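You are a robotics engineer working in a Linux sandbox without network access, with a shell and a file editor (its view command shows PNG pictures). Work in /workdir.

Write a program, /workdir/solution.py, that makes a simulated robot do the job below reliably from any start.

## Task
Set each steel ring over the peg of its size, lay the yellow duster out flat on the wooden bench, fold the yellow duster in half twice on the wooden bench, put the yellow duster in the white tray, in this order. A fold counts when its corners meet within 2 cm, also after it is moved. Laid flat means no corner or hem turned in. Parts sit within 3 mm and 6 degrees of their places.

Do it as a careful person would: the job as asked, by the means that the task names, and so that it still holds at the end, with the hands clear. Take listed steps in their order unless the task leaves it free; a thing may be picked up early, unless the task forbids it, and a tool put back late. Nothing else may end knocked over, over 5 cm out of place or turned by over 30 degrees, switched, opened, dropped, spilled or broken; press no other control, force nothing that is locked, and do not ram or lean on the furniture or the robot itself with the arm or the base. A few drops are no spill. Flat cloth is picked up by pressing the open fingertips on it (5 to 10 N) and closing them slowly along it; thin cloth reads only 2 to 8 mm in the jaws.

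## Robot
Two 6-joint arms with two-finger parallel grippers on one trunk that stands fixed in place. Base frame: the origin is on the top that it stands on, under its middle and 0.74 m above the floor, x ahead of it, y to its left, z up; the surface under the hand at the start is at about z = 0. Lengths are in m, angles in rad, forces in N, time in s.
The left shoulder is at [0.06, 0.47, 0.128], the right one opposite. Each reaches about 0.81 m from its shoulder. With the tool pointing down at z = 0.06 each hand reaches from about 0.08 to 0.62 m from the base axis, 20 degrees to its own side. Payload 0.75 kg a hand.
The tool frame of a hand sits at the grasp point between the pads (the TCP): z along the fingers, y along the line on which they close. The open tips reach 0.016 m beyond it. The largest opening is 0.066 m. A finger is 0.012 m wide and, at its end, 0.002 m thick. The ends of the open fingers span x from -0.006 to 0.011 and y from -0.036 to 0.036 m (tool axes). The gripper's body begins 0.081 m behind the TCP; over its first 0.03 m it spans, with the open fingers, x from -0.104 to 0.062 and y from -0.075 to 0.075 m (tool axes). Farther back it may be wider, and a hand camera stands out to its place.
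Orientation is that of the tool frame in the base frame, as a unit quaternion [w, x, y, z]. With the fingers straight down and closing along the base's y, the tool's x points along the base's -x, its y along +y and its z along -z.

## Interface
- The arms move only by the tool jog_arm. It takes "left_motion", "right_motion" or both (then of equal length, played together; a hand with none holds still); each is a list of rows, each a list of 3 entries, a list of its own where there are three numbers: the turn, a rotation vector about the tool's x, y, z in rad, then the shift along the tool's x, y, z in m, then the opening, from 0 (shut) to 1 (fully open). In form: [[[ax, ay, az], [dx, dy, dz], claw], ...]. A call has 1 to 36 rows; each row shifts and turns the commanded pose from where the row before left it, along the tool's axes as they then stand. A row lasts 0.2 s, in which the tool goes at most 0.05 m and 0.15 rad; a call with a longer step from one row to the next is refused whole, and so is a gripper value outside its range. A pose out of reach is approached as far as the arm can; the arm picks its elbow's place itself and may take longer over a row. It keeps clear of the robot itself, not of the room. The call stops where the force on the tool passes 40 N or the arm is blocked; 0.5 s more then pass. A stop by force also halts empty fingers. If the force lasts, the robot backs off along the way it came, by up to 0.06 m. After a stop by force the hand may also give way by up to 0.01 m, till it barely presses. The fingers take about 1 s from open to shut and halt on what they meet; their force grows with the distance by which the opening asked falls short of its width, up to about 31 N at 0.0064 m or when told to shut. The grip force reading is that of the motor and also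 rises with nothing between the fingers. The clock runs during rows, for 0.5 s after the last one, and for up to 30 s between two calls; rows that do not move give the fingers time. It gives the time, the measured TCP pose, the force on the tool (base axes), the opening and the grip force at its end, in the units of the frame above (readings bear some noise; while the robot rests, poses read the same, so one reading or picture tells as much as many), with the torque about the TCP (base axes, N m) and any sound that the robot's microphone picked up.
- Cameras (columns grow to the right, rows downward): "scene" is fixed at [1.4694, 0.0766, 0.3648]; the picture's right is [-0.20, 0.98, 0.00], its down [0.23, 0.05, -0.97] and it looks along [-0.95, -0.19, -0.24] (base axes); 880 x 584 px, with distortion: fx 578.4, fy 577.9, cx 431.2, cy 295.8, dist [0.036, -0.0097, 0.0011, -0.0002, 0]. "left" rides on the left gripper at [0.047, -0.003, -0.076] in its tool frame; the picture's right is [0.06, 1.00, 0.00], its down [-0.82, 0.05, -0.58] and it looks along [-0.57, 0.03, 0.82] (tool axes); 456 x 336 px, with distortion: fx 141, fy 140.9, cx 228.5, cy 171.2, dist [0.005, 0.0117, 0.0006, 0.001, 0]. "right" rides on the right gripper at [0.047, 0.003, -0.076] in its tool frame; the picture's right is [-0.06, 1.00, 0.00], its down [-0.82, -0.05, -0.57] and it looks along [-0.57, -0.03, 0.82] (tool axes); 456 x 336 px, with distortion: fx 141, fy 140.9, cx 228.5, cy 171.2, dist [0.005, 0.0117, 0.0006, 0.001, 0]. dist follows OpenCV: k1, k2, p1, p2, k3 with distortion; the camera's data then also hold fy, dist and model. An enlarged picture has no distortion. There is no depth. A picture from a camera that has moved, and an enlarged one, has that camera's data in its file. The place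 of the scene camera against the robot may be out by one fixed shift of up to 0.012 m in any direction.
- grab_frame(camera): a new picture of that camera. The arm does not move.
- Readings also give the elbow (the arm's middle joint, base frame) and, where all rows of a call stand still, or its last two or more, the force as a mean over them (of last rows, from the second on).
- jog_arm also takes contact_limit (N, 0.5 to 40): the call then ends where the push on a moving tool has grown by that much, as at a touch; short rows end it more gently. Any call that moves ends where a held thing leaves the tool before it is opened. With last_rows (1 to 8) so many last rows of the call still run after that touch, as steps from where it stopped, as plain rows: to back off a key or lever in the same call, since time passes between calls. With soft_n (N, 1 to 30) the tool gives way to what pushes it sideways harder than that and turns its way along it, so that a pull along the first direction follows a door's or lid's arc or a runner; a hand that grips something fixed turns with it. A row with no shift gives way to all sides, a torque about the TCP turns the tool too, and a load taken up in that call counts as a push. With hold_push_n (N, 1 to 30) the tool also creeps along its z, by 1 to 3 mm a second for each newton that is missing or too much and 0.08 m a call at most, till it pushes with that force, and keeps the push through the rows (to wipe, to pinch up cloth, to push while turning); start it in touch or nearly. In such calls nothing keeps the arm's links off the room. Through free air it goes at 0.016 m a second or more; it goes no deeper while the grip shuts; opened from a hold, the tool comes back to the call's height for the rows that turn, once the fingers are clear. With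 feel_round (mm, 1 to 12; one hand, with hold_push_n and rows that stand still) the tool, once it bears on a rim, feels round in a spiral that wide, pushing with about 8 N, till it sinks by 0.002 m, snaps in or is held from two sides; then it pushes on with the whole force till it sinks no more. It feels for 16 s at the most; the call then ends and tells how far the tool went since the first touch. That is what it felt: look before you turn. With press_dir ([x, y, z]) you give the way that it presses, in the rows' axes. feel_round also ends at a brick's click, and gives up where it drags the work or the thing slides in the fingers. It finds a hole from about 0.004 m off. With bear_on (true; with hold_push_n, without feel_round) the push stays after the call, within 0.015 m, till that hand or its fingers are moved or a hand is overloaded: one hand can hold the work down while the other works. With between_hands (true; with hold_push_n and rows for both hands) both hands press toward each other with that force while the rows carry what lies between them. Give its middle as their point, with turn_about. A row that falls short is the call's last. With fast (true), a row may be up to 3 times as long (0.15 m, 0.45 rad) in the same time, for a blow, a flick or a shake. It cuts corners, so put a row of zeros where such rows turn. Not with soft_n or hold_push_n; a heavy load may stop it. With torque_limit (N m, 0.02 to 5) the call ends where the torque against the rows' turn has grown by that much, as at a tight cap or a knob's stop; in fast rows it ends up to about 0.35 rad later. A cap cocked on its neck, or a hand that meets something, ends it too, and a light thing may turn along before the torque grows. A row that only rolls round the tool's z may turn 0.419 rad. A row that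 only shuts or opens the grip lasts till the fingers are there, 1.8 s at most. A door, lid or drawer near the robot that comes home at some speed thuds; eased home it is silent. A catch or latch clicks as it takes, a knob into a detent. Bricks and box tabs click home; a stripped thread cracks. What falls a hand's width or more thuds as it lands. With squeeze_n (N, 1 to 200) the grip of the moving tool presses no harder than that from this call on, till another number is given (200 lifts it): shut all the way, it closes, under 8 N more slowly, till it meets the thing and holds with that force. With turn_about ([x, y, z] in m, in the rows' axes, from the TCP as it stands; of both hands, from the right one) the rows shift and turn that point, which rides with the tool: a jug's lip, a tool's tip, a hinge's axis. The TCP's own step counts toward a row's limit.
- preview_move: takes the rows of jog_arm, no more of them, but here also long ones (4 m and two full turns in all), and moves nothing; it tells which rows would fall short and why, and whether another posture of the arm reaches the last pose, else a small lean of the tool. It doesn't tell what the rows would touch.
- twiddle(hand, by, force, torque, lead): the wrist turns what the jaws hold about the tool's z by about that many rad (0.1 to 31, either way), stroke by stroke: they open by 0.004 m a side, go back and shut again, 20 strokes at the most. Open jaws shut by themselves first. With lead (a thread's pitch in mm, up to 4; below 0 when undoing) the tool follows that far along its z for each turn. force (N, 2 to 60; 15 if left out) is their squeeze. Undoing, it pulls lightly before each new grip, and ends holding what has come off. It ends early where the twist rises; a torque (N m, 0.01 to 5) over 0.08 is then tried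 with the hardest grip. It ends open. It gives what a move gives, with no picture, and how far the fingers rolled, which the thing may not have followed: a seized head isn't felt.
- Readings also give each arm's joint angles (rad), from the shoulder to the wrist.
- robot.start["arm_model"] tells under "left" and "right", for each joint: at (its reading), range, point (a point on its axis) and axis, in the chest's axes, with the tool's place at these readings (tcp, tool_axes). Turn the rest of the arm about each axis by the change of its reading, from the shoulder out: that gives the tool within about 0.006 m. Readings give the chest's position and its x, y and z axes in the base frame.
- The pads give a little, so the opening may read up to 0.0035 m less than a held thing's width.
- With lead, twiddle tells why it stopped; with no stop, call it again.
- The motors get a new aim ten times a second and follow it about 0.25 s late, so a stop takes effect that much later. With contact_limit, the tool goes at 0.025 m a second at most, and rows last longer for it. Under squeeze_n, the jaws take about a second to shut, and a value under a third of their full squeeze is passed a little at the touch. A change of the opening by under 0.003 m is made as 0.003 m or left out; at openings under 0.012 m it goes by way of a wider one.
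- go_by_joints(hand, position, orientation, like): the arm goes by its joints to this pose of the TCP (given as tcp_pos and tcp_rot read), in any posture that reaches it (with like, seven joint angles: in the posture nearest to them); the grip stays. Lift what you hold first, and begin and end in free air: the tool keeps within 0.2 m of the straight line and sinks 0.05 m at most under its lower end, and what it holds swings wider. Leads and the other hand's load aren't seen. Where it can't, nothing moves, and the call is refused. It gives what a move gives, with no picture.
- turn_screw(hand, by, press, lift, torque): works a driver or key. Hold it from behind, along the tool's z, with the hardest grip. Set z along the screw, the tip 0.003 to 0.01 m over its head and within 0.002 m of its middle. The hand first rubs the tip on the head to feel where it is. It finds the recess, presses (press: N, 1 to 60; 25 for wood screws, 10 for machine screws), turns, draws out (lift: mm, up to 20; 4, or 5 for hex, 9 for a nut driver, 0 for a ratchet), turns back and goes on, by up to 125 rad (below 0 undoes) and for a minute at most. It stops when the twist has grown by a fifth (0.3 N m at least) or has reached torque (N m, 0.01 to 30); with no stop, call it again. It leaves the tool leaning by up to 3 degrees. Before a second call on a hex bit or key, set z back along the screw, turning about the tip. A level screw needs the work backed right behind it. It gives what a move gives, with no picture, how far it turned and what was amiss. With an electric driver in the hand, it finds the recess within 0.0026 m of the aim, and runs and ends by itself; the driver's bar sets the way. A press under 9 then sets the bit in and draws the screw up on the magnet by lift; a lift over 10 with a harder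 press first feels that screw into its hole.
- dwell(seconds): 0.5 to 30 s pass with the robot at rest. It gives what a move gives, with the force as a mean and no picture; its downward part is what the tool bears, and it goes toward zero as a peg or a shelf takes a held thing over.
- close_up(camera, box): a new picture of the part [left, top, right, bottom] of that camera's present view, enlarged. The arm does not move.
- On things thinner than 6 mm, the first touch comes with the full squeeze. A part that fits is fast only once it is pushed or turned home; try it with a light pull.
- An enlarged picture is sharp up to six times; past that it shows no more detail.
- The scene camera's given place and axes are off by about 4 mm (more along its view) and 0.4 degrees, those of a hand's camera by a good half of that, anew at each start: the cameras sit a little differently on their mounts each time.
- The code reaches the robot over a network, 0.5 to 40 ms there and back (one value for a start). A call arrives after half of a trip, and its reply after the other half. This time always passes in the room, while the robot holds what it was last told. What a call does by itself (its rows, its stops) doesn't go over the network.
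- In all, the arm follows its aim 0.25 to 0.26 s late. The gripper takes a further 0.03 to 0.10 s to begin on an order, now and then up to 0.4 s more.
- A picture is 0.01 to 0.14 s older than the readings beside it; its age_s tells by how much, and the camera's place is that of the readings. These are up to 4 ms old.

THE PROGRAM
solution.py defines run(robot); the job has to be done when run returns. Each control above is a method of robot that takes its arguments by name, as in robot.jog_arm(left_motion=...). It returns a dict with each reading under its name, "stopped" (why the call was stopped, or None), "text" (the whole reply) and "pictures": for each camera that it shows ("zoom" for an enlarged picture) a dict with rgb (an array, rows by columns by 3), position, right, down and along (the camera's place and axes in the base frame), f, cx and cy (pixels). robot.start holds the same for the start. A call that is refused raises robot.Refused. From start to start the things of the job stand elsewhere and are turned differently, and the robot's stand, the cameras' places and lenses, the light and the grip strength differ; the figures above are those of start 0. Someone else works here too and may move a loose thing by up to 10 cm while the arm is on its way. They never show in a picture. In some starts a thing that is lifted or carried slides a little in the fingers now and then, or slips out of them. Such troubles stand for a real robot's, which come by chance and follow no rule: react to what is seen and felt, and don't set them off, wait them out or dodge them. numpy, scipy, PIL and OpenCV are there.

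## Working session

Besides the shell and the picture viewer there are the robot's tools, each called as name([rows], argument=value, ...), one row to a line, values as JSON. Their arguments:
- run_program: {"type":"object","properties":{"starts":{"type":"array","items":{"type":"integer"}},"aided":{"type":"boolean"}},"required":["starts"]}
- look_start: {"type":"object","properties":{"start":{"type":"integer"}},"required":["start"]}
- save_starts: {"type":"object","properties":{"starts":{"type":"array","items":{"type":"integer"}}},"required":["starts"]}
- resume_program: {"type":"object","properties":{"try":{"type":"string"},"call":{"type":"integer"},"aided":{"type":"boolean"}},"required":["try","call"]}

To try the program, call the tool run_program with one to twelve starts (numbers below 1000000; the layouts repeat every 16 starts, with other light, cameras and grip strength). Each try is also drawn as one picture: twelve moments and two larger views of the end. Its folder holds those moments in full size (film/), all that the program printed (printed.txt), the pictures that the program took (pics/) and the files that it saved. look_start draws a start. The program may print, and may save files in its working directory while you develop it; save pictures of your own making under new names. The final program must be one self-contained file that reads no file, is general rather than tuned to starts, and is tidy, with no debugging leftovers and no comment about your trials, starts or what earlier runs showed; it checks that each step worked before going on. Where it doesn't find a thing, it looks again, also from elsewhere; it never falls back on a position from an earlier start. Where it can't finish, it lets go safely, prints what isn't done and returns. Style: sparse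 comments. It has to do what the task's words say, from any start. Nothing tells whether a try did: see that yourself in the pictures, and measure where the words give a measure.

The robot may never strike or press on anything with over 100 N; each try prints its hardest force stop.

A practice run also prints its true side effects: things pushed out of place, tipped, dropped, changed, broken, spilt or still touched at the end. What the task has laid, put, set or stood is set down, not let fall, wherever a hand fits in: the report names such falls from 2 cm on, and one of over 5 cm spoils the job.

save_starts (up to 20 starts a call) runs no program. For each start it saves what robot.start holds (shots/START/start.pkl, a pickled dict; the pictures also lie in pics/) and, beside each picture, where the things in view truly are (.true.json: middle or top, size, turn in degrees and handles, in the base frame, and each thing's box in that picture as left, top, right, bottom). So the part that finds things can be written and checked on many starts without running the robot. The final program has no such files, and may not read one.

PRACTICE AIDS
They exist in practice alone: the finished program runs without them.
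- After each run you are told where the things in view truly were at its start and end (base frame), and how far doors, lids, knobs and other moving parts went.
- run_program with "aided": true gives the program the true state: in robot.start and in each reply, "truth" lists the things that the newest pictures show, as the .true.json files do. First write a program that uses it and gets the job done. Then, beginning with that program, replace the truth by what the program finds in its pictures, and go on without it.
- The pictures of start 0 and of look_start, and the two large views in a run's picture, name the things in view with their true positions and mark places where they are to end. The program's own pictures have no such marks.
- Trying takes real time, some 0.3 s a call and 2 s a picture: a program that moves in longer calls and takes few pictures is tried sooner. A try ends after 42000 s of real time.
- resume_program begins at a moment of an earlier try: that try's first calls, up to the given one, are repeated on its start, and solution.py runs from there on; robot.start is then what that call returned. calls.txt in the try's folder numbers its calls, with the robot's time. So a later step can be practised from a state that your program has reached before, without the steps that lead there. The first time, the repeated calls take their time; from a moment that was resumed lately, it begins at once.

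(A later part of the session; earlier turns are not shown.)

```bash
cd /workdir; cat src/core.py; cat src/dev.py; cat exp/m1.py
```

```text
from contextlib import contextmanager, suppress
from itertools import permutations

import cv2
import numpy as np
from scipy.ndimage import gaussian_filter1d, maximum_filter
from scipy.optimize import least_squares
from scipy.spatial.transform import Rotation

UP = np.array([0.0, 0.0, 1.0])
DOWN = np.diag([-1.0, 1.0, -1.0])
TIP = 0.016
JAW = 0.066
TILT, ROLL, BOTH = (1, 0), (0, 1), (1, 1)
UPPER_ARM, FOREARM, WRIST = 0.306, 0.3, 0.2
# Expected errors of an arm: six joint offsets, its base's shift, its camera's turn and shift.
ARM_ERRORS = np.r_[[0.011] * 3, [0.035] * 3, [0.004] * 3, [0.005] * 3, [0.002] * 3]
# How far each joint rests from its command: by its load, and to either side by its friction.
SAG = np.array([0.0, 0.018, 0.003, 0.0, 0.004, 0.002])
PLAY = np.array([0.007, 0.022, 0.025, 0.02, 0.014, 0.013])


class Trouble(Exception):
    """A step could not be done."""


def turn(vector):
    return Rotation.from_rotvec(vector).as_matrix()


def turn_of(matrix):
    return Rotation.from_matrix(matrix).as_rotvec()


def norm(v):
    return np.linalg.norm(v, axis=-1)


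def unit(v):
    return v / np.maximum(norm(v), 1e-9)[..., None]


def limited(v, length):
    return v * length / max(length, norm(v))


def wrap(angle):
    return (angle + np.pi) % (2 * np.pi) - np.pi


def heading(v):
    return np.arctan2(v[1], v[0])


def level(angle):
    return np.array([np.cos(angle), np.sin(angle), 0.0])


def at(point, z):
    return np.array([point[0], point[1], z])


def moved(pose, shift):
    return np.r_[pose[:3] + shift, pose[3:]]


def axes_of(pose):
    """Tool axes of a pose [x, y, z, yaw, tilt, roll]; tilt points the fingers ahead."""
    return Rotation.from_euler("ZYX", [pose[3], -pose[4], pose[5]]).as_matrix() @ DOWN


def eye(distance, angle=0.09):
    """A point in the hand camera's clear view, in tool axes."""
    return np.array([0.047 - distance * np.sin(angle), 0.0, distance * np.cos(angle) - 0.076])


class Hand:
    """One arm. Poses are true ones; `errors` ties them to what the motors read."""

    def __init__(self, side, start):
        self.side = side
        self.sign = 1 if side == "left" else -1
        self.shoulder = np.array(start["chest position"]) + start["arm_model"][side]["point"][1]
        self.errors = np.zeros(len(ARM_ERRORS))
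        self.read(start)
        self.sent = self.reading
        self.home = [*self.angles[:6], 0.0]
        self.adrift = False
        self.grip = 1.0
        self.lens = start["pictures"][side]
        pos, rot = self.reading
        axes = np.c_[self.lens["right"], self.lens["down"], self.lens["along"]]
        self.mount = (self.lens["position"] - pos) @ rot, Rotation.from_matrix(rot.T @ axes).as_matrix()

    def read(self, reply):
        w, x, y, z = reply[self.side + "_tcp_rot"]
        self.reading = np.array(reply[self.side + "_tcp_pos"]), Rotation.from_quat([x, y, z, w]).as_matrix()
        self.force = np.array(reply[self.side + "_force"])
        self.width = reply[self.side + "_width"]
        self.angles = reply[self.side + "_joint angles"]

    def joints(self, pos, rot):
        """Points and axes of the six joints."""
        wrist = pos - WRIST * rot[:, 2]
        span = wrist - self.shoulder
        side = level(heading(span) + np.pi / 2)
        lift = np.arccos(min(1.0, (UPPER_ARM ** 2 + span @ span - FOREARM ** 2) / (2 * UPPER_ARM * norm(span))))
        elbow = self.shoulder + UPPER_ARM * turn(-lift * side) @ unit(span)
        fore = unit(wrist - elbow)
        return (np.array([self.shoulder, self.shoulder, elbow, wrist, wrist, wrist]),
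                np.array([UP, side, side, fore, unit(np.cross(fore, rot[:, 2])), rot[:, 2]]))

    def true(self, pos, rot):
        points, axes = self.joints(pos, rot)
        shifted = pos
        for point, axis, offset in zip(points[::-1], axes[::-1], self.errors[5::-1]):
            swing = turn(axis * offset)
            shifted, rot = point + swing @ (shifted - point), swing @ rot
        return shifted + self.errors[6:9], rot

    def as_read(self, pose):
        wanted = axes_of(pose)
        pos, rot = pose[:3], wanted
        for _ in range(3):
            true_pos, true_rot = self.true(pos, rot)
            pos, rot = pos + pose[:3] - true_pos, wanted @ true_rot.T @ rot
        return pos, rot

    def pose_of(self, reading):
        pos, rot = self.true(*reading)
        yaw, pitch, roll = Rotation.from_matrix(rot @ DOWN).as_euler("ZYX")
        return np.r_[pos, self.bearing(pos) + wrap(yaw - self.bearing(pos)), -pitch, roll]

    @property
    def now(self):
        return self.pose_of(self.reading)

    @property
    def aim(self):
        return self.pose_of(self.sent)

    @property
    def tips(self):
        pos, rot = self.true(*self.reading)
        return pos + TIP * rot[:, 2]

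    @property
    def rest(self):
        return self.pose(np.array([0.3, 0.33 * self.sign, 0.23]))

    def camera(self, reading):
        pos, rot = self.true(*reading)
        return pos + rot @ (self.mount[0] + self.errors[12:]), rot @ turn(self.errors[9:12]) @ self.mount[1]

    def bearing(self, point):
        return heading(np.asarray(point)[:2] - self.shoulder[:2])

    def reaches(self, pose, spare=0.012):
        pos, rot = self.as_read(pose)
        points, axes = self.joints(pos, rot)
        return (norm(points[3] - self.shoulder) < UPPER_ARM + FOREARM - spare
                and points[2, 2] - self.shoulder[2] > 0.048 + spare
                and axes[3] @ axes[5] > np.cos(2.19 - 6 * spare))

    def pose(self, point, yaw=None, tilt=0.0, spot=(0.0, 0.0, 0.0), spare=0.012, roll=0.0, give=TILT):
        """A pose with the tool's spot at the point, which gives in tilt or roll as far as the reach needs."""
        bearing = self.bearing(point)
        yaw = bearing if yaw is None else bearing + wrap(yaw - bearing)
        way = unit(level(bearing - yaw)[:2] * give)
        for extra in np.arange(0, 1.3, 0.04):
            pose = np.r_[point, yaw, np.array([tilt, roll]) + extra * way]
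            pose[:3] -= axes_of(pose) @ spot
            if self.reaches(pose, spare):
                return pose
        raise Trouble(f"the {self.side} hand does not reach {np.round(point, 2)}")

    def rates(self, pose):
        """Change of the pose with each joint."""
        points, axes = self.joints(*self.as_read(pose))
        angles = np.c_[UP, -level(pose[3] + np.pi / 2), -axes_of(pose)[:, 0]]
        return np.r_[np.cross(axes, pose[:3] - points).T, np.linalg.solve(angles, axes.T)]

    def row(self, pose, grip):
        """The row from the commanded pose to this one, drawn in where it lies beyond the arm's length."""
        last_pos, last_rot = self.sent
        pos, rot = self.as_read(pose)
        span = pos - WRIST * rot[:, 2] - self.shoulder
        furthest = np.sqrt(max(0.01, (UPPER_ARM + FOREARM - 0.0015) ** 2 - span[2] ** 2))
        pos = pos - max(0.0, norm(span[:2]) - furthest) * level(heading(span))
        swing, step = limited(turn_of(last_rot.T @ rot), 0.149), limited((pos - last_pos) @ last_rot, 0.0495)
        self.sent, self.grip = (last_pos + last_rot @ step, last_rot @ turn(swing)), float(grip)
        return [swing.tolist(), step.tolist(), self.grip]


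class Body:
    """Moves the hands, keeps track of their commanded poses and takes their pictures."""

    def __init__(self, robot):
        self.robot = robot
        self.left = Hand("left", robot.start)
        self.right = Hand("right", robot.start)
        self.hands = (self.left, self.right)

    def other(self, hand):
        return self.right if hand is self.left else self.left

    def note(self, reply):
        for hand in self.hands:
            hand.read(reply)
        return reply

    def play(self, tracks, **options):
        """Runs {hand: [(pose, grip), ...]}, a row an entry. False if it did not run as asked."""
        for first in range(0, len(next(iter(tracks.values()))), 36):
            rows = {hand.side + "_motion": [hand.row(*step) for step in track[first:first + 36]]
                    for hand, track in tracks.items()}
            try:
                reply = self.note(self.robot.jog_arm(**rows, **options))
            except self.robot.Refused as refusal:
                for hand in tracks:
                    hand.sent, hand.adrift = hand.reading, True
                raise Trouble(f"a move was refused: {refusal}") from None
            dev_note(self, reply, rows, options)  # dev
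            if reply["stopped"] or "out of reach" in reply["text"]:
                lost = [hand for hand in tracks if reply["stopped"] or norm((hand.now - hand.aim)[:3]) > 0.03]
                for hand in tracks:
                    hand.adrift = True
                    hand.sent = hand.reading if hand in lost else hand.sent
                if lost:
                    return False
        return True

    def anchor(self, hand, pose, like):
        """Goes by the joints, which also makes the arm's commanded pose known again after a stop."""
        pos, rot = hand.as_read(pose)
        orientation = np.roll(Rotation.from_matrix(rot).as_quat(), 1).tolist()
        with suppress(self.robot.Refused):
            reply = self.note(self.robot.go_by_joints(hand=hand.side, position=pos.tolist(), orientation=orientation, like=like))
            hand.sent, hand.adrift = (pos, rot), False
            dev_note(self, reply)  # dev

    def move(self, goals, speed=0.22, grip=None, hold=0, **options):
        """Moves {hand: pose or list of poses} together on straight legs."""
        paths = {hand: np.vstack([hand.aim, poses]) for hand, poses in goals.items()}
        tracks = {hand: [] for hand in goals}
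        for leg in range(1, len(next(iter(paths.values())))):
            steps = [path[leg] - path[leg - 1] for path in paths.values()]
            rows = int(max(max(norm(step[:3]) / (0.2 * speed), norm(step[3:]) / 0.125) for step in steps)) + 1
            for hand, path in paths.items():
                opening = hand.grip if grip is None else min(1.0, grip / JAW)
                tracks[hand] += [(pose, opening) for pose in np.linspace(path[leg - 1], path[leg], rows + 1)[1:]]
        return self.play({hand: track + track[-1:] * hold for hand, track in tracks.items()}, **options)

    def shift(self, hand, shift, **options):
        return self.move({hand: moved(hand.aim, shift)}, **options)

    def rise(self, hand, z):
        """Goes straight up until the readings show the height."""
        for _ in range(3):
            if hand.now[2] < z:
                self.shift(hand, (z + 0.015 - hand.now[2]) * UP, speed=0.1)

    def travel(self, goals, height=0.09, **options):
        """Goes to {hand: pose} at no less than the height, and makes up for a stop on the way."""
        def raised(pose):
            return moved(pose, max(0.0, height - pose[2]) * UP)

        for _ in range(3):
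            for hand in goals:
                if abs(hand.angles[4]) > 2.3 or hand.angles[5] < 0:
                    log('UNWIND', hand.side, hand.angles)  # dev
                    self.anchor(hand, hand.pose(at(hand.shoulder + 0.4 * level(hand.bearing(hand.now)), 0.24)), hand.home)
            legs = {hand: [raised(hand.aim), raised(goal), goal] for hand, goal in goals.items()}
            self.move(legs, **options)
            if all(norm((hand.now - goal)[:3]) < 0.03 for hand, goal in goals.items()):
                for hand, goal in goals.items():
                    if hand.adrift and goal[2] > 0.085:
                        self.anchor(hand, goal, hand.angles)
                return
            for hand in goals:
                hand.sent, hand.adrift = hand.reading, True
        raise Trouble("an arm is held up")

    def alone(self, hand, goal, height, **options):
        """Travels with one hand while the other gets out of the way."""
        other = self.other(hand)
        if other.sign * other.aim[1] > 0.3:
            self.travel({hand: goal}, height, **options)
        elif hand.width < hand.grip * JAW + 0.005:
            self.travel({other: other.rest, hand: goal}, height, **options)
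        else:
            self.travel({other: other.rest})
            self.travel({hand: goal}, height, **options)

    def ease(self, goals, tolerance, **options):
        """Comes down on {hand: pose} with each joint's friction taken up the way that a further descent needs."""
        leads, backs = {}, {}
        for hand, goal in goals.items():
            rates = hand.rates(goal)
            sinking = np.linalg.solve(rates, [0, 0, -1, 0, 0, 0])
            ways = np.where(sinking < -0.1, -1.0, 1.0)
            leads[hand] = rates @ (ways * PLAY - SAG)
            backs[hand] = -rates @ (2.4 * ways * PLAY + 0.006 * sinking)
        for _ in range(3):
            self.move({hand: [goal + leads[hand] + share * backs[hand] for share in (1.2, 0.25)]
                       for hand, goal in goals.items()}, speed=0.14, **options)
            self.move({hand: goal + hand.aim - hand.now for hand, goal in goals.items()}, speed=0.05)
            leads = {hand: hand.aim - hand.now for hand in goals}
            for hand, goal in goals.items(): log('   ease', (hand.now - goal) * 1000)  # dev
            if all(norm((hand.now - goal)[:3] * [1, 1, 0.3]) < tolerance for hand, goal in goals.items()):
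                return True
        return False

    def picture(self, hand, point, zoom):
        """An enlarged picture from the hand's camera, centred on the point as far as it can be."""
        pos, rot = hand.camera(hand.reading)
        local = (point - pos) @ rot
        size = np.array(hand.lens["rgb"].shape[1::-1])
        middle = hand.lens["f"] * local[:2] / max(local[2], 0.01) + [hand.lens["cx"], hand.lens["cy"]]
        corner = np.clip(middle - size / zoom / 2, 0, size - size / zoom)
        box = np.r_[corner, corner + size / zoom].astype(int).tolist()
        reply = self.robot.close_up(camera=hand.side, box=box)
        dev_pic(reply, hand.side, box, self)  # dev
        return View(reply["pictures"]["zoom"], hand)
import os, time, pickle, traceback
_LOG = open('log.txt', 'w', buffering=1)
_T0 = time.time()
DEV = {'truth': None, 'pics': 0, 't': 0, 'tag': '', 'n': 0}
START = int(os.getcwd().split('start')[-1].split('_')[0])
NAMES = {'eight': 8, 'twelve': 12, 'sixteen': 16, 'twenty': 20, 'twenty-four': 24, 'thirty': 30}
def log(*a):
    with np.printoptions(precision=4, suppress=True, linewidth=220):
        print(*a, file=_LOG)
def dev_note(body, r, rows=None, options=None):
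    dev_merge(r); dt = r['time'] - DEV['t']; DEV['t'] = r['time']; DEV['n'] += 1
    DEV['read'] = {k: v for k, v in r.items() if k not in ('pictures', 'truth', 'text')}
    if time.time() - _T0 > DEV.get('limit', 1e9): raise SystemExit
    extra = [l[:200] for l in r['text'].split('\n') if not l.startswith(('left_', 'right_', 'chest', 'time', 'left joints allow', 'right joints allow', 'stops so far', 'truth'))]
    s = f"  [{time.time()-_T0:.0f}s t={r['time']:.1f} #{DEV['n']}]"
    for h in body.hands:
        if rows is None or h.side + '_motion' in rows:
            a = h.aim; e = (h.now - a) * 1000
            s += f" {h.side[0].upper()} {np.round(a,3).tolist()} e {np.round(e[:3],1).tolist()}{np.round(e[3:]).astype(int).tolist()} F {h.force.tolist()} w {h.width*1000:.1f}"
    log(s, *extra)
    with open('moves.pkl', 'ab') as f:
        pickle.dump(dict(r={k: v for k, v in r.items() if k not in ('pictures', 'truth')}, sent={h.side: h.sent for h in body.hands}, rows=rows, options=options), f)
def dev_truth(name):
    T = [t for t in (DEV['truth'] or []) if name in t['name']]
    return T[0] if T else None
def dev_ring(bore):
    T = [t for t in (DEV['truth'] or []) if 'setting ring' in t['name'] and NAMES[t['name'].split()[0]] == bore]
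    return T[0] if T else None
def dev_peg(bore):
    T = dev_truth('ring stand')
    return None if T is None else at(T['centre'], PEG_TOP) + [PEG_PLACE[bore] - 0.12, 0, 0]
def dev_cloth(tag=''):
    T = dev_truth('yellow duster')
    if T is None: return None
    c = np.array(T['own_corners'])
    log('DUSTER', tag, 'open', T['lies_open'], 'top', T['top_z'], 'own', T['own_corners'], 'sides', np.linalg.norm(c-np.roll(c,-1,0),axis=1).round(3), 'diag', np.linalg.norm(c[:2]-c[2:],axis=1).round(3))
    return T
def dev_pic(reply, name, box, body):
    p = list(reply['pictures'].values())[0]
    dev_merge(reply); DEV['n'] += 1
    e = dict(cam=name, box=box, tag=DEV['tag'], pic=dict(p, rgb=None), truth=reply.get('truth'), t=DEV['t'], n=DEV['pics'],
             read=DEV.get('read'), png=cv2.imencode('.png', p['rgb'])[1].tobytes())
    if name != 'scene': e['errors'] = getattr(body, name).errors.copy()
    with open('log.pkl', 'ab') as f: pickle.dump(e, f)
    log('  pic', DEV['pics'], name, DEV['tag']); DEV['pics'] += 1
def dev_merge(r):
    DEV['truth'] = list({t['name']: t for t in (DEV['truth'] or []) + (r.get('truth') or [])}.values())
def dev_marks(R):
    log('MARKS stand', R.stand.place if R.stand else None, {b: (((m.place[:3] - dev_ring(b)['centre'] - [0, 0, .007]) * 1000).round().tolist() if dev_ring(b) else m.place[:3].round(3).tolist()) for b, m in R.loose.items()})
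    for h in R.body.hands: log('   errors', h.side, (h.errors * 1000).round(1))
def dev_grasp(hand, ring, pose):
    T = dev_ring(ring.bore)
    log('GRASP', hand.side, ring.bore, ring.middle, 'tilt', round(np.degrees(ring.tilt)), 'swing', round(np.degrees(pose[3] - hand.bearing(pose))), 'tool', round(np.degrees(pose[4])), *([] if not T else ['err', ((ring.middle - T['centre']) * 1000).round(1), T['tilt']]))
def dev_held(hand, held, ring, peg):
    T = dev_ring(ring.bore); P = dev_peg(ring.bore); seen = Held(hand, ring)
    log('HELD', ring.bore, 'score', round(ring.score, 2), 'was', (held.middle * 1000).round(1), round(np.degrees(held.tilt), 1), 'seen', (seen.middle * 1000).round(1), round(np.degrees(seen.tilt), 1), 'lean', np.degrees(ring.lean).round(1),
        *([] if not T or P is None else ['relerr', ((ring.middle - peg - T['centre'] + P) * 1000).round(1), 'ringz', round((ring.middle[2] - T['centre'][2]) * 1000, 1), 'tilt', T['tilt']]))
def dev_over(R, hand, held, peg):
    T = dev_ring(held.bore); P = dev_peg(held.bore)
    if T and P is not None: log('OVER', held.bore, ((T['centre'] - P) * 1000).round(1), T['tilt'])
def dev_placed(view, ring, peg):
    T = dev_ring(ring.bore); P = dev_peg(ring.bore)
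    log('PLACED', ring.bore, 'score', round(ring.score, 2), 'off', ((view.ground(view.project(ring.top), SEAT + THICK) - peg) * 1000).round(1)[:2], 'z', round(ring.top[2] * 1000, 1), 'tilt', round(np.degrees(ring.tilt), 1), *([] if not T or P is None else ['true', ((T['centre'] - P) * 1000).round(1), T['tilt']]))
def dev_scene(body, P, zoom, tag):
    ref = body.robot.start['pictures']['scene']; q = (np.array(P) - ref['position']) @ np.array([ref['right'], ref['down'], ref['along']]).T
    size = np.array(ref['rgb'].shape[1::-1]); c = np.clip(ref['f'] * q[:2] / q[2] + [ref['cx'], ref['cy']] - size / zoom / 2, 0, size - size / zoom)
    box = np.r_[c, c + size / zoom].astype(int).tolist(); DEV['tag'] = tag
    dev_pic(body.robot.close_up(camera='scene', box=box), 'scene', box, body)
DEV.update(step='', lays=0)
V = {}
def dev_cloth(tag=''):
    T = dev_truth('yellow duster')
    if T is None: return None
    c = np.array(T['own_corners'])
    log('DUSTER', tag, 'open', T['lies_open'], 'top', T['top_z'], 'own', (c * 1000).round().astype(int).tolist(), 'sides', (np.linalg.norm(c-np.roll(c,-1,0),axis=1) * 1000).round().astype(int), 'diag', (np.linalg.norm(c[:2]-c[2:],axis=1) * 1000).round().astype(int))
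    return T
def dev_sheet(D, sheet):
    c = sheet.squared()
    log('SHEET', f"t={DEV['t']:.0f} folds", D.folds, 'sm', int(D.smoothed), 'area %.3f' % sheet.area, sheet.whole, 'box', (sides(sheet.frame())[:2] * 1000).round(), 'sides', (sides(c) * 1000).round(), 'blunt', [round(float(k.flaw)) for k in c], 'all', [(int(k.tip[0] * 1000), int(k.tip[1] * 1000), round(float(k.flaw), 1)) for k in sheet.corners])
    dev_cloth('sheet')
    if D.folds == 2:
        for k in (0, 1): DEV['tag'] = f'zoom{D.folds} {k}'; D.body.picture(D.body.left, c[k].tip + 0.015 * c[k].inward, 6.0)
    if D.folds or sheet.area > 0.9: dev_scene(D.body, sheet.middle, 2.6 + D.folds, f'state{D.folds}')
def dev_measure(D, sheet, rough, c):
    T = dev_truth('yellow duster'); P = np.array([k.tip for k in c]); extra = []
    if T and not D.folds:
        o = np.array(T['own_corners']); o = o[[norm(o - p).argmin() for p in P]]; d = (P - o)[:, :2]
        extra = ['own', [int(norm(np.array(T['own_corners']) - p).argmin()) for p in P], 'z', (o[:, 2] * 1000).round().astype(int).tolist(), 'err', (d * 1000).round().astype(int).tolist()]
    log('MEASURE', D.folds, 'blunt', [round(float(k.flaw)) for k in c], 'sides', (sides(c) * 1000).round().astype(int).tolist(), 'dents', [round(sheet.hem(s).max() * 1000) for s in range(4)],
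        'moved', ((P - [k.tip for k in rough])[:, :2] * 1000).round().astype(int).tolist(), *extra)
def dev_tamp(body, hand, corner):
    DEV['tag'] = 'tamp'; body.picture(hand, corner.tip + 0.01 * corner.inward, 2.0); T = dev_truth('yellow duster')
    if T: o = np.array(T['own_corners']); k = norm(o - corner.tip).argmin(); log('TAMP own', k, 'z', round(o[k, 2] * 1000))
def dev_tip(hand, guess, seen):
    log('TIP', DEV['tag'], hand.side, (guess.tip[:2] * 1000).round(), *([None] if seen is None else ['moved', ((seen.tip - guess.tip)[:2] * 1000).round(), 'in', round(np.degrees(heading(seen.inward))), 'flaw', round(seen.flaw, 1), seen.parts.round(1)]))
def dev_pinch(body, hand, opening, info):
    DEV['tag'] = 'up ' + DEV['step']; body.picture(hand, hand.tips - 0.03 * UP, 2.2)
    log('PINCH', DEV['step'], hand.side, round(opening * 1000), info, 'w', round(hand.width * 1000, 1), 'OK' if hand.width > 0.0008 else 'FAIL')
    T = dev_truth('yellow duster')
    if T: log('   corners from tips', ((np.array(T['own_corners']) - hand.tips) * 1000).round().astype(int).tolist())
def dev_down(body, poses):
    for h, p in poses.items(): log('DOWN', DEV['step'], h.side, ((h.now - p)[:3] * 1000).round(1), h.force, 'w', round(h.width * 1000, 1))
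    dev_scene(body, np.mean([h.tips for h in poses], 0) + [0.05, 0, 0], 3, 'down ' + DEV['step']); dev_cloth('down ' + DEV['step'])
def dev_hang(body):
    tag = DEV['tag']; dev_scene(body, np.mean([h.tips for h in body.hands if h.grip < 0.1], 0) - 0.13 * UP, 2.2, 'hang ' + DEV['step']); dev_cloth('hang ' + DEV['step']); DEV['tag'] = tag
def dev_ridge(body, tag, pics):
    L, R = body.hands
    if pics:
        for h in body.hands: DEV['tag'] = 'ridge ' + DEV['step']; body.picture(h, h.tips, 1.0)
        dev_scene(body, (L.tips + R.tips) / 2, 3.2, 'ridge ' + DEV['step'])
    T = dev_truth('yellow duster')
    if T is None: return
    u = unit(at(L.tips - R.tips, 0)); c = np.array(T['own_corners']) - (L.tips + R.tips) / 2
    log('RIDGE', DEV['step'], tag, 'along', (c @ u * 1000).round().astype(int).tolist(), 'across', (c @ np.cross(UP, u) * 1000).round().astype(int).tolist(), 'gap', round(norm(L.tips - R.tips) * 1000), 'M', DEV['read']['left_moment'], DEV['read']['right_moment'])


ORDER = [97, 105, 96, 98, 99, 100, 101, 102, 103, 104, 106, 109]
def variant(i):
    V.update(blunt=7.5, lays=3, skim=0.035, tamp=(0.05, 0.08)[i // 6 % 2], down0='topple',
             tamps=((0.058, 0.063), (0.061,), (0.056, 0.061, 0.066))[i % 3], dwell=(3, 14, 3)[i % 3],
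             open1=(0.046, 0.043)[i % 2], push=(6.5, 8.5)[i // 3 % 2], pace=0.004, laying=0.12,
             down1=('long', 'topple')[i // 2 % 2], open2=(0.046, 0.05)[i // 4 % 2], down2=('plain', 'topple')[(i + i // 6) % 2],
             stow=((0.034, 0.01, 0.005), (0.04, 0.02, 0.004))[(i + i // 4) % 2], down3=('plain', 'topple', 'long')[i % 3])
    log('V', V)
def run(robot):
    body = Body(robot); DEV['truth'] = robot.start.get('truth'); DEV['limit'] = 100 * 60; i = ORDER.index(START) if START in ORDER else 0
    rings = Rings(body)
    try:
        DEV['simlimit'] = 420
        try: rings.run()
        except Exception: log(traceback.format_exc()); print(traceback.format_exc()[-150:])
        DEV['simlimit'] = 1e9
        log('SEATED', rings.seated, DEV['t'], 'OFF', None if dev_peg(30) is None or rings.stand is None else rings.stand.place[:3] - dev_peg(30))
        duster = Duster(body, rings.survey, rings.stand.place[1] + 0.385 if rings.stand else 0.085)
        for cycle in range(5):
            variant(i + 7 * cycle); duster.done = False; duster.lays = 0
            if cycle: duster.spread(duster.overview())
            duster.run(); log('DONE', duster.done, DEV['t'])
            if time.time() - _T0 > 82 * 60 or DEV.get('once'): break
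    except SystemExit: pass
    except Exception: log(traceback.format_exc()); print(traceback.format_exc()[-150:])
```

```bash
cd /workdir; cat src/sheet.py; cat exp/mock.py; cat exp/util.py; cat exp/sub.py; cat exp/off.py
```

```text
SIDE = 0.289
TRAY = 0.11
RIM = 0.022
BLUR = 1.3
INSET = 0.02


def angle_between(a, b):
    """The turn about z that takes a to b, from 0 to a full turn."""
    return np.arctan2(np.cross(a, b)[..., 2], (a * b).sum(-1)) % (2 * np.pi)


def swept(outline):
    return np.cross(outline, np.roll(outline, -1, 0))[:, 2].sum() / 2


def colours(view, centre, half):
    """Places round a point with their yellowness, warmth and light as against the bench's wood."""
    places, logs, valid = view.plan(centre, half)
    hue, red = yellowness(logs), logs[..., 0] - logs[..., 1]
    wood = valid & (red > 0.08) & (abs(hue) < 0.22)
    measures = np.stack([hue, logs[..., 0] - logs[..., 2], logs.mean(2)])
    usual = np.median(measures[:, wood], 1) if wood.sum() > 200 else np.array([0.0, 0.6, 4.8])
    shown = view.inside(view.project(places))
    yellow = shown & (hue - usual[0] > 0.18) & (red > -0.08) & (logs.max(2) > np.where(valid, 3.9, 4.5))
    plain = shown & (measures[1] - usual[1] > -0.15) & (measures[2] - usual[2] > -0.35)
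    return (places, valid | yellow | plain, yellow, *(measures - usual[:, None, None]))


class Corner:
    """A place on the duster's outline: its tip, the two edges that leave it, and how unlike a bare corner it is."""

    def __init__(self, tip, edges, flaw=0.0):
        self.tip, self.edges, self.flaw = at(tip, 0.0), np.array(edges), flaw
        self.inward = unit(self.edges.sum(0))

    def beside(self, way, distance):
        """The place that far along the edge which runs most nearly that way."""
        along = self.edges[(self.edges @ way).argmax()]
        inward = unit(self.inward - along * (self.inward @ along))
        return Corner(self.tip + along * distance, [inward, inward], self.flaw) if distance else self


class Sheet:
    """The duster as one picture shows it from above."""

    def __init__(self, view, centre, half, z=0.002):
        self.view, self.z = view, z
        self.places, valid, yellow, hue, warmth, light = colours(view, at(centre, z), half)
        self.cloth = cv2.morphologyEx(yellow.astype(np.uint8), cv2.MORPH_OPEN, np.ones((3, 3)))
        contours = cv2.findContours(self.cloth, cv2.RETR_EXTERNAL, cv2.CHAIN_APPROX_NONE)[0]
        contour = max(contours, key=cv2.contourArea, default=None)
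        if contour is None or cv2.contourArea(contour) * GRID ** 2 < 0.0008:
            raise Trouble("the duster is not to be seen")
        points = gaussian_filter1d(self.places[contour[::-1, 0, 1], contour[::-1, 0, 0]] * [1, 1, 0], 1, axis=0, mode="wrap")
        points = np.r_[points, points[:1]]
        run = np.r_[0, np.cumsum(norm(np.diff(points, axis=0)))]
        outline = np.stack([np.interp(np.arange(0, run[-1], 0.001), run, column) for column in points.T], 1)
        outline = outline[::int(np.sign(swept(outline)))]
        inward = np.cross(UP, unit(np.roll(outline, -4, 0) - np.roll(outline, 4, 0)))
        self.outline = outline + inward * (BLUR * view.pixel(centre) - GRID / 2)
        self.area = swept(self.outline) / SIDE ** 2
        self.middle = (outline.min(0) + outline.max(0)) / 2
        self.hidden = cv2.dilate(np.pad(~valid[1:-1, 1:-1], 1, constant_values=True).astype(np.uint8), np.ones((7, 7)))
        self.whole = self.value(self.hidden, self.outline).mean() < 0.02
        self.foreign = valid & ((hue < -0.3) | (warmth < -0.33)) & ~yellow
        smooth = cv2.GaussianBlur(light, (0, 0), 1.0)
        self.rough = np.hypot(*np.gradient(smooth)) * cv2.erode(self.cloth, np.ones((7, 7)))
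        fine, coarse = (angle_between(*(np.roll(self.outline, way * span, 0) - self.outline for way in (-1, 1))) for span in (20, 40))
        sharp = -1.5 * fine - coarse
        found = (sharp == maximum_filter(sharp, 51, mode="wrap")) & ((fine < 2.25) | (coarse < 2.35))
        self.corners = [self.corner(index) for index in np.flatnonzero(found & (self.value(self.hidden, self.outline) == 0))]

    def value(self, image, points):
        cells = np.clip(np.round((points - self.places[0, 0]) / GRID).astype(int), 0, len(image) - 1)
        return image[cells[..., 0], cells[..., 1]]

    def corner(self, index):
        tip = self.outline[index]
        sides = [self.outline[(index + way * np.arange(6, 36)) % len(self.outline)] for way in (1, -1)]
        edges = np.array([unit(side[-10:].mean(0) - side[:10].mean(0)) for side in sides])
        crook = max(np.ptp(np.cross(side, edge)[:, 2]) for side, edge in zip(sides, edges))
        meeting = np.linalg.lstsq(np.cross(UP, edges)[:, :2], [np.cross(UP, edge) @ side.mean(0) for side, edge in zip(sides, edges)], rcond=0.1)[0]
        blunt = norm(meeting - tip[:2])
        corner = Corner(meeting if blunt < 0.005 else tip, edges)
        inside = tip + np.mgrid[0.004:0.03:0.002, 0.004:0.03:0.002].T @ edges
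        outside = tip - 0.011 * corner.inward + np.r_[0.004 * ROUND, 0.009 * ROUND]
        corner.parts = np.array([abs(angle_between(*edges) - np.pi / 2) / 0.3, crook / 0.004, min(2.0, max(0.0, blunt - 0.003) / 0.004),
                                 min(3.0, np.percentile(self.value(self.rough, inside), 95) / 0.03),
                                 4 * min(1.0, 4 * self.value(self.foreign, outside).mean()), 6 * self.value(self.cloth, outside).mean()])
        corner.flaw = corner.parts.sum()
        return corner

    def deepest(self):
        """The place farthest inside the outline."""
        return at(self.places.reshape(-1, 3)[cv2.distanceTransform(self.cloth, cv2.DIST_L2, 5).argmax()], 0.0)

    def near(self, point, reach):
        """The best corner within reach of the point, if there is one."""
        close = [corner for corner in self.corners if norm(corner.tip - point) < reach]
        return min(close, key=lambda corner: corner.flaw + 4 * norm(corner.tip - point) / reach, default=None)

    def beside(self, corner, way, distance):
        """The place on the outline that far from a corner, along the edge which runs most nearly that way."""
        place = corner.beside(way, distance)
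        along = np.cross(UP, place.inward)
        depths, runs = (self.outline - place.tip) @ place.inward, (self.outline - place.tip) @ along
        near = (abs(runs) < distance - 0.012) & (abs(depths) < 0.02) & (self.value(self.hidden, self.outline) == 0)
        close = near & (abs(runs) < 0.008)
        if close.sum() < 8:
            return place
        inward = unit(place.inward - np.clip(np.polyfit(runs[near], depths[near], 1)[0], -0.15, 0.15) * along)
        return Corner(place.tip + depths[close].min() * place.inward, [inward, inward], corner.flaw)

    def square(self, guess):
        """The place near a guess where two straight edges would meet; its flaw is how many millimetres the tip falls short."""
        tip, shown = guess.tip, self.outline[self.value(self.hidden, self.outline) == 0]
        for band in (0.03, 0.015, 0.008):
            for along, aside in (guess.edges, guess.edges[::-1]):
                runs, depths = (shown - tip) @ along, (shown - tip) @ aside
                near = (abs(runs - 0.05) < 0.025) & (abs(depths) < band)
                if near.sum() < 15:
                    return None
                tip = tip + np.median(depths[near]) * aside
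        return Corner(tip, guess.edges, 1000 * min((shown[norm(shown - tip) < 0.06] - tip) @ guess.inward, default=0.06))

    def squared(self):
        return [self.square(corner) or corner for corner in self.frame()]

    def hem(self, side):
        """How far the outline lies inside one of the four sides, from near one end of it to near the other."""
        first, second = np.roll(self.squared(), -side)[:2]
        along = unit(second.tip - first.tip)
        runs, depths = (self.outline - first.tip) @ along, (self.outline - first.tip) @ np.cross(UP, along)
        return np.array([min(depths[abs(runs - run) < 0.004], default=0.0) for run in np.linspace(0.03, norm(second.tip - first.tip) - 0.03, 21)])

    def frame(self):
        """The corners of the rectangle round it: near right, far right, far left, near left."""
        box = np.c_[cv2.boxPoints(cv2.minAreaRect(self.outline[:, :2].astype(np.float32))), np.zeros(4)]
        box = box[np.argsort([heading(point - box.mean(0)) for point in box])]
        return [Corner(box[i], unit(box[[i - 3, i - 1]] - box[i]), 99.0) for i in range(4)]


def halving(sheet, corners, side, depth=INSET):
    """The place that far inside the middle of the right, far, left or near side."""
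    first, second = corners[side].tip, corners[side - 3].tip
    return (first + second) / 2 + (depth + sheet.hem(side)[10]) * np.cross(UP, unit(second - first))


def sides(corners):
    """Lengths of the right, far, left and near side."""
    tips = np.array([corner.tip for corner in corners])
    return norm(np.roll(tips, -1, 0) - tips)


def find_tray(view, centre, half):
    """[x, y, z, yaw] of the white square with the tray's size that stands out best from the wood."""
    places, valid, yellow, hue, warmth, light = colours(view, at(centre, RIM), half)
    white = (valid & (warmth < -0.28) & (light > -0.15))[::3, ::3].astype(np.float32)
    wood = (valid & ~yellow & (warmth > -0.2))[::3, ::3].astype(np.float32)
    offsets = np.mgrid[-42:43, -42:43].transpose(1, 2, 0) * 3 * GRID
    trials = []
    for yaw in np.radians(np.arange(-45, 45, 5)):
        out = abs(offsets @ turn(yaw * UP)[:2, :2]).max(-1) - TRAY
        inner, outer = (out < 0) & (out > -0.03), (out > 0.003) & (out < 0.018)
        score = sum(cv2.filter2D(image, -1, (mask / mask.sum()).astype(np.float32), borderType=cv2.BORDER_CONSTANT)
                    for image, mask in ((white - wood, inner), (0.5 * wood - white, outer)))
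        trials.append((score.max(), yaw, places[::3, ::3].reshape(-1, 3)[score.argmax()]))
    score, yaw, place = max(trials, key=lambda trial: trial[0])
    log('   tray', round(float(score), 2), place, round(np.degrees(yaw)))  # dev
    return np.r_[at(place, 0.0), yaw] if score > 0.75 else None
"""Kinematic stand-in with a crude renderer for smoke tests: python3 exp/mock.py START"""
import sys, os, pickle, json, numpy as np, importlib.util, cv2
from scipy.spatial.transform import Rotation as Rot
class Refused(Exception): pass
NM={'eight':8,'twelve':12,'sixteen':16,'twenty':20,'twenty-four':24,'thirty':30}
OD=dict(zip((30,24,20,16,12,8),(.0534,.0473,.0423,.0373,.0322,.0272))); PP=dict(zip((30,24,20,16,12,8),(0,.0611,.1167,.1673,.2128,.2533)))
class Robot:
    Refused=Refused
    def __init__(s,n):
        s.start=pickle.load(open(f'/workdir/shots/{n%16}/start.pkl','rb')); T={}
        for c in ('scene','left','right'):
            d=json.load(open(f'/workdir/shots/{n%16}/pics/000_{c}.true.json'))
            for t in (d if isinstance(d,list) else d.get('things',d)): T[t['name']]=t
        T.setdefault('ring stand',dict(name='ring stand',centre=[.53,-.3,.02]))
        s.start['truth']=list(T.values()); s.t=0; s.calls=0; s.pics=0; s.T=T
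        s.rings={NM[t['name'].split()[0]]:t for t in T.values() if 'setting ring' in t['name']}; s.sy=[t for t in T.values() if 'ring stand' in t['name']][0]['centre'][1]
        s.p={h:np.array(s.start[h+'_tcp_pos']) for h in('left','right')}; s.R={}; s.w={h:.066 for h in s.p}; s.held={}; s.m={}
        for h in s.p:
            w,x,y,z=s.start[h+'_tcp_rot']; R=s.R[h]=Rot.from_quat([x,y,z,w]).as_matrix(); c=s.start['pictures'][h]
            s.m[h]=((c['position']-s.p[h])@R,R.T@np.c_[c['right'],c['down'],c['along']])
        s.cloth=np.array([t for t in T.values() if 'yellow duster' in t['name']][0]['own_corners'])
        s.state=0; s.was={h:False for h in s.p}; s.tray=np.array(T.get('duster tray',dict(centre=[.595,s.sy+.65]))['centre'][:2])
        c=s.cloth.mean(0); s.cloth=c+np.array([[-.09,.04,0],[0,-.08,0],[.07,0,0],[.02,.09,0]])
    def cloth_step(s):
        shut={h:s.w[h]<.005 and h not in s.held for h in s.p}; L,R=[s.p[h]+.016*s.R[h][:,2] for h in s.p]; y=s.sy+.385; a=.1445; st=s.state
        opened=s.was['left'] and not shut['left']; s.was=shut; P=None
        if st==0 and shut['left'] and L[1]>.36 and L[2]<.08: P=[L[:2],L[:2]+[-.06,-.3],L[:2]+[0,-.37],L[:2]+[.07,-.3]]
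        elif st==1 and opened: P=[R[:2]-[0,.02],[.37,y+.01],L[:2]]
        elif st==2 and opened: P=[[.15,y-.1],[.36,y-a],[.36,y+a],[.18,y+.1]]
        elif st==3 and opened: P=[[.15,y-a],[.439,y-a],[.439,y+a],[.15,y+a]]
        elif st==4 and opened: P=[[.18,.045-a],[.325,.045-a],[.325,.045+a],[.18,.045+a]]
        elif st==5 and opened: P=[[.187,-.02],[.333,-.02],[.333,.11],[.187,.11]]
        elif st==6 and opened: P=s.tray+np.array([[-1,-1],[1,-1],[1,1],[-1,1]])*.072
        if P is not None: s.state+=1; s.cloth=np.c_[np.array(P),np.zeros(len(P))]
    def reply(s,**k):
        s.cloth_step()
        r={a:b for a,b in s.start.items() if a!='pictures'}; r.update(time=s.t,stopped=None,text='',pictures={})
        for h in s.p:
            q=Rot.from_matrix(s.R[h]).as_quat(); r[h+'_tcp_pos']=s.p[h].tolist(); r[h+'_tcp_rot']=[q[3],*q[:3]]; r[h+'_width']=max(s.w[h],OD[s.held[h][0]]-.001 if h in s.held else .0035)
            r[h+'_force']=[0,0,12. if s.p[h][2]<.0175 and not s.held else 0]
        r.update(k); s.calls+=1; return r
    def jog_arm(s,left_motion=None,right_motion=None,**o):
        if left_motion and right_motion: assert len(left_motion)==len(right_motion)
        k=3 if o.get('fast') else 1; json.dumps([left_motion,right_motion,o])
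        for h,m in (('left',left_motion),('right',right_motion)):
            if not m: continue
            assert 1<=len(m)<=36; n=len(m)
            for a,d,g in m:
                assert np.linalg.norm(d)<=.05*k and 0<=g<=1 and np.linalg.norm(a)<=.15*k,(a,d,g)
                s.p[h]=s.p[h]+s.R[h]@d; s.R[h]=s.R[h]@Rot.from_rotvec(a).as_matrix(); s.w[h]=g*.066
                w=s.p[h]-.2*s.R[h][:,2]-[.06,.47 if h=='left' else -.47,.128]
                if np.linalg.norm(w)>.607: print('FAR',h,s.p[h].round(3),np.linalg.norm(w).round(3),round(s.t,1))
                if h in s.held:
                    b,l=s.held[h]; c=s.p[h]+s.R[h]@l
                    if s.w[h]>OD[b]: del s.held[h]; c[2]=.0333 if c[2]>.025 else .007
                    s.rings[b]['centre']=c.tolist()
                else:
                    for b,t in s.rings.items():
                        l=(t['centre']-s.p[h])@s.R[h]
                        if s.w[h]<OD[b] and np.linalg.norm(l-[0,0,.01])<.012: s.held[h]=(b,l)
        s.t+=n*.2+.5; return s.reply()
    def go_by_joints(s,**k):
        json.dumps(k); h=k["hand"]; w,x,y,z=k["orientation"]; s.p[h]=np.array(k["position"]); s.R[h]=Rot.from_quat([x,y,z,w]).as_matrix(); return s.reply()
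    def dwell(s,seconds): s.t+=seconds; return s.reply()
    def close_up(s,camera,box):
        c=s.start['pictures'][camera]; H,W=c['rgb'].shape[:2]; assert 0<=box[0]<box[2]<=W and 0<=box[1]<box[3]<=H,box
        s.pics+=1
        if camera=='scene': return dict(pictures={'zoom':c},text='',stopped=None,truth=s.reply()['truth'])
        k=W/(box[2]-box[0]); f=c['f']*k; m=(np.array([c['cx'],c['cy']])-box[:2])*k; pos=s.p[camera]+s.R[camera]@s.m[camera][0]; R=s.R[camera]@s.m[camera][1]
        im=np.zeros((H,W,3),np.uint8); im[:]=(180,135,95); a=np.linspace(0,6.283,48); C=np.c_[np.cos(a),np.sin(a),0*a]
        def poly(P,col,hull=False):
            q=(np.array(P)-pos)@R
            if q[:,2].min()<.02:
                q=np.array([p for a,b in zip(q,np.roll(q,-1,0)) for p in ([a] if a[2]>=.02 else [])+([a+(b-a)*(.02-a[2])/(b[2]-a[2])] if (a[2]-.02)*(b[2]-.02)<0 else [])])
                if len(q)<3: return
            u=((f*q[:,:2]/q[:,2:]+m)*16).astype(np.int32); cv2.fillPoly(im,[cv2.convexHull(u) if hull else u],col,cv2.LINE_AA,4)
        for x in np.arange(.365,.69,.033): poly([[x,s.sy-.035,.01],[x+.034,s.sy-.035,.01],[x+.034,s.sy+.195,.01],[x,s.sy+.195,.01]],(130,75,78)); poly([[x,s.sy-.03,.026],[x+.034,s.sy-.03,.026],[x+.034,s.sy+.03,.026],[x,s.sy+.03,.026]],(200,140,85))
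        for q in np.ndindex(4,4): poly(np.c_[s.tray-.11+(np.array([[0,0],[1,0],[1,1],[0,1]])+q)*.055,[.022]*4],(230,228,225))
        poly(s.cloth*[1,1,0],(215,185,50),True)
        for b in OD: p=np.array([.41+PP[b],s.sy,0]); r=b/2000-.0005; poly(np.r_[p+C*r+[0,0,.0263],p+C*r+[0,0,.0415]],(70,70,72),True)
        for b,t in sorted(s.rings.items(),key=lambda x:x[1]['centre'][2]):
            p=np.array(t['centre'])+[0,0,.007]; poly(p+C*(OD[b]/2-.0004),(225,225,228)); poly(p+C*(b/2000+.0004),(90,70,60))
        im=np.clip(im+np.random.normal(0,2,im.shape),0,255).astype(np.uint8)
        return dict(text='',stopped=None,truth=s.reply()['truth'],pictures={'zoom':dict(rgb=im,position=pos.tolist(),right=R[:,0],down=R[:,1],along=R[:,2],f=f,cx=m[0],cy=m[1])})
if __name__=='__main__':
    import time
    for n in map(int,sys.argv[1:]):
        d=f'/tmp/mock/000_start{n}'; os.system(f'rm -rf {d}'); os.makedirs(d); os.chdir(d); t0=time.time()
        sp=importlib.util.spec_from_file_location('sol','/workdir/solution.py'); m=importlib.util.module_from_spec(sp); sp.loader.exec_module(m)
        r=Robot(n); getattr(m,'DEV',{})['once']=1; m.run(r); print(n,'time',round(r.t),'calls',r.calls,'pics',r.pics,'cpu',round(time.time()-t0),'rings',len(r.rings),'cloth state',r.state)
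import pickle, cv2, numpy as np, sys, glob, os
from PIL import Image, ImageDraw
def load(run):
    if not run.startswith('/'): run='/workdir/runs/'+run
    L=[]
    with open(run+'/log.pkl','rb') as f:
        while True:
            try: e=pickle.load(f)
            except Exception: break
            L.append(e)
    return L
def pic(e):
    return dict(e['pic'],rgb=cv2.imdecode(np.frombuffer(e['png'],np.uint8),1))
def grid(items,out='/tmp/a.png',cols=6,w=300,aspect=0.7):
    if os.path.exists(out): os.remove(out)
    h=int(w*aspect); m=Image.new('RGB',(w*cols,h*((len(items)+cols-1)//cols)))
    for k,it in enumerate(items):
        if it is None: continue
        rgb,t=it; i=Image.fromarray(rgb); s=min(w/i.width,h/i.height); i=i.resize((int(i.width*s),int(i.height*s)),Image.LANCZOS); ImageDraw.Draw(i).text((3,3),t,fill=(0,255,0)); m.paste(i,(k%cols*w,k//cols*h))
    m.save(out)
if __name__=='__main__':
    # util.py cols w tagregex runs...
    import re
    cols,w,rx=int(sys.argv[1]),int(sys.argv[2]),sys.argv[3]; items=[]
    for r in sys.argv[4:]:
        r=os.path.basename(r.rstrip('/'))
        row=[(pic(e)['rgb'],f"{r.split('start')[-1]}:{e['n']} {e['tag']}") for e in load(r) if re.search(rx,e['tag']+'#'+str(e['n'])+'#'+e['cam'])]
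        items+=row+([None]*(-len(row)%cols) if len(row)>cols//2 else [])
    grid(items,cols=cols,w=w)
def sub(path, old, new, n=1):
    s=open(path).read(); assert s.count(old)==n,(path,old,s.count(old)); open(path,'w').write(s.replace(old,new))
def between(path, a, b, new):
    s=open(path).read(); i=s.index(a); j=s.index(b,i) if b else len(s); open(path,'w').write(s[:i]+new+s[j:])
C,S,H,R,K,D=[f'/workdir/src/{n}.py' for n in ('core','see','sheet','rings','cloth','dev')]
"""offline helpers: exec(open('/workdir/exp/off.py').read())"""
import sys,time,os,pickle,json; sys.path.insert(0,'/workdir/exp')
from util import *
def log(*a): pass
exec(open('/workdir/src/core.py').read()+open('/workdir/src/see.py').read()+open('/workdir/src/sheet.py').read())
NM={'eight':8,'twelve':12,'sixteen':16,'twenty':20,'twenty-four':24,'thirty':30}
def truth(e): return {NM[t['name'].split()[0]]:t for t in e['truth'] or [] if 'setting ring' in t['name']}
def thing(e,name): return ([t for t in e['truth'] or [] if name in t['name']]+[None])[0]
def hands(s):
    st=pickle.load(open(f'/workdir/shots/{s%16}/start.pkl','rb')); return {k:Hand(k,st) for k in ('left','right')}
def view(e,H):
    h=H[e['cam']]; h.read(e['read'])
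    if 'errors' in e: h.errors=e['errors']
    return View(pic(e),h)
def dot(im,v,p,c=(0,255,0),r=3):
    for u in v.project(np.atleast_2d(p)): cv2.circle(im,(int(u[0]),int(u[1])),r,c,-1)
def drawn(v,s,scale=1):
    im=cv2.resize(v.rgb,None,fx=scale,fy=scale)
    cv2.polylines(im,[(v.project(s.outline)*scale).astype(np.int32)],True,(255,0,255),1)
    for c in s.corners:
        u=(v.project(c.tip)*scale).astype(int); w=(v.project(c.tip+c.inward*.02)*scale).astype(int); cv2.line(im,tuple(map(int,u)),tuple(map(int,w)),(0,0,255),2); cv2.putText(im,f'{c.flaw:.1f}',tuple(map(int,u)),0,.6,(0,0,0),2)
    return im
def middle_of(v): return v.ground(np.array(v.rgb.shape[1::-1])/2.,0.)
np.set_printoptions(precision=4,suppress=True,linewidth=200)
```

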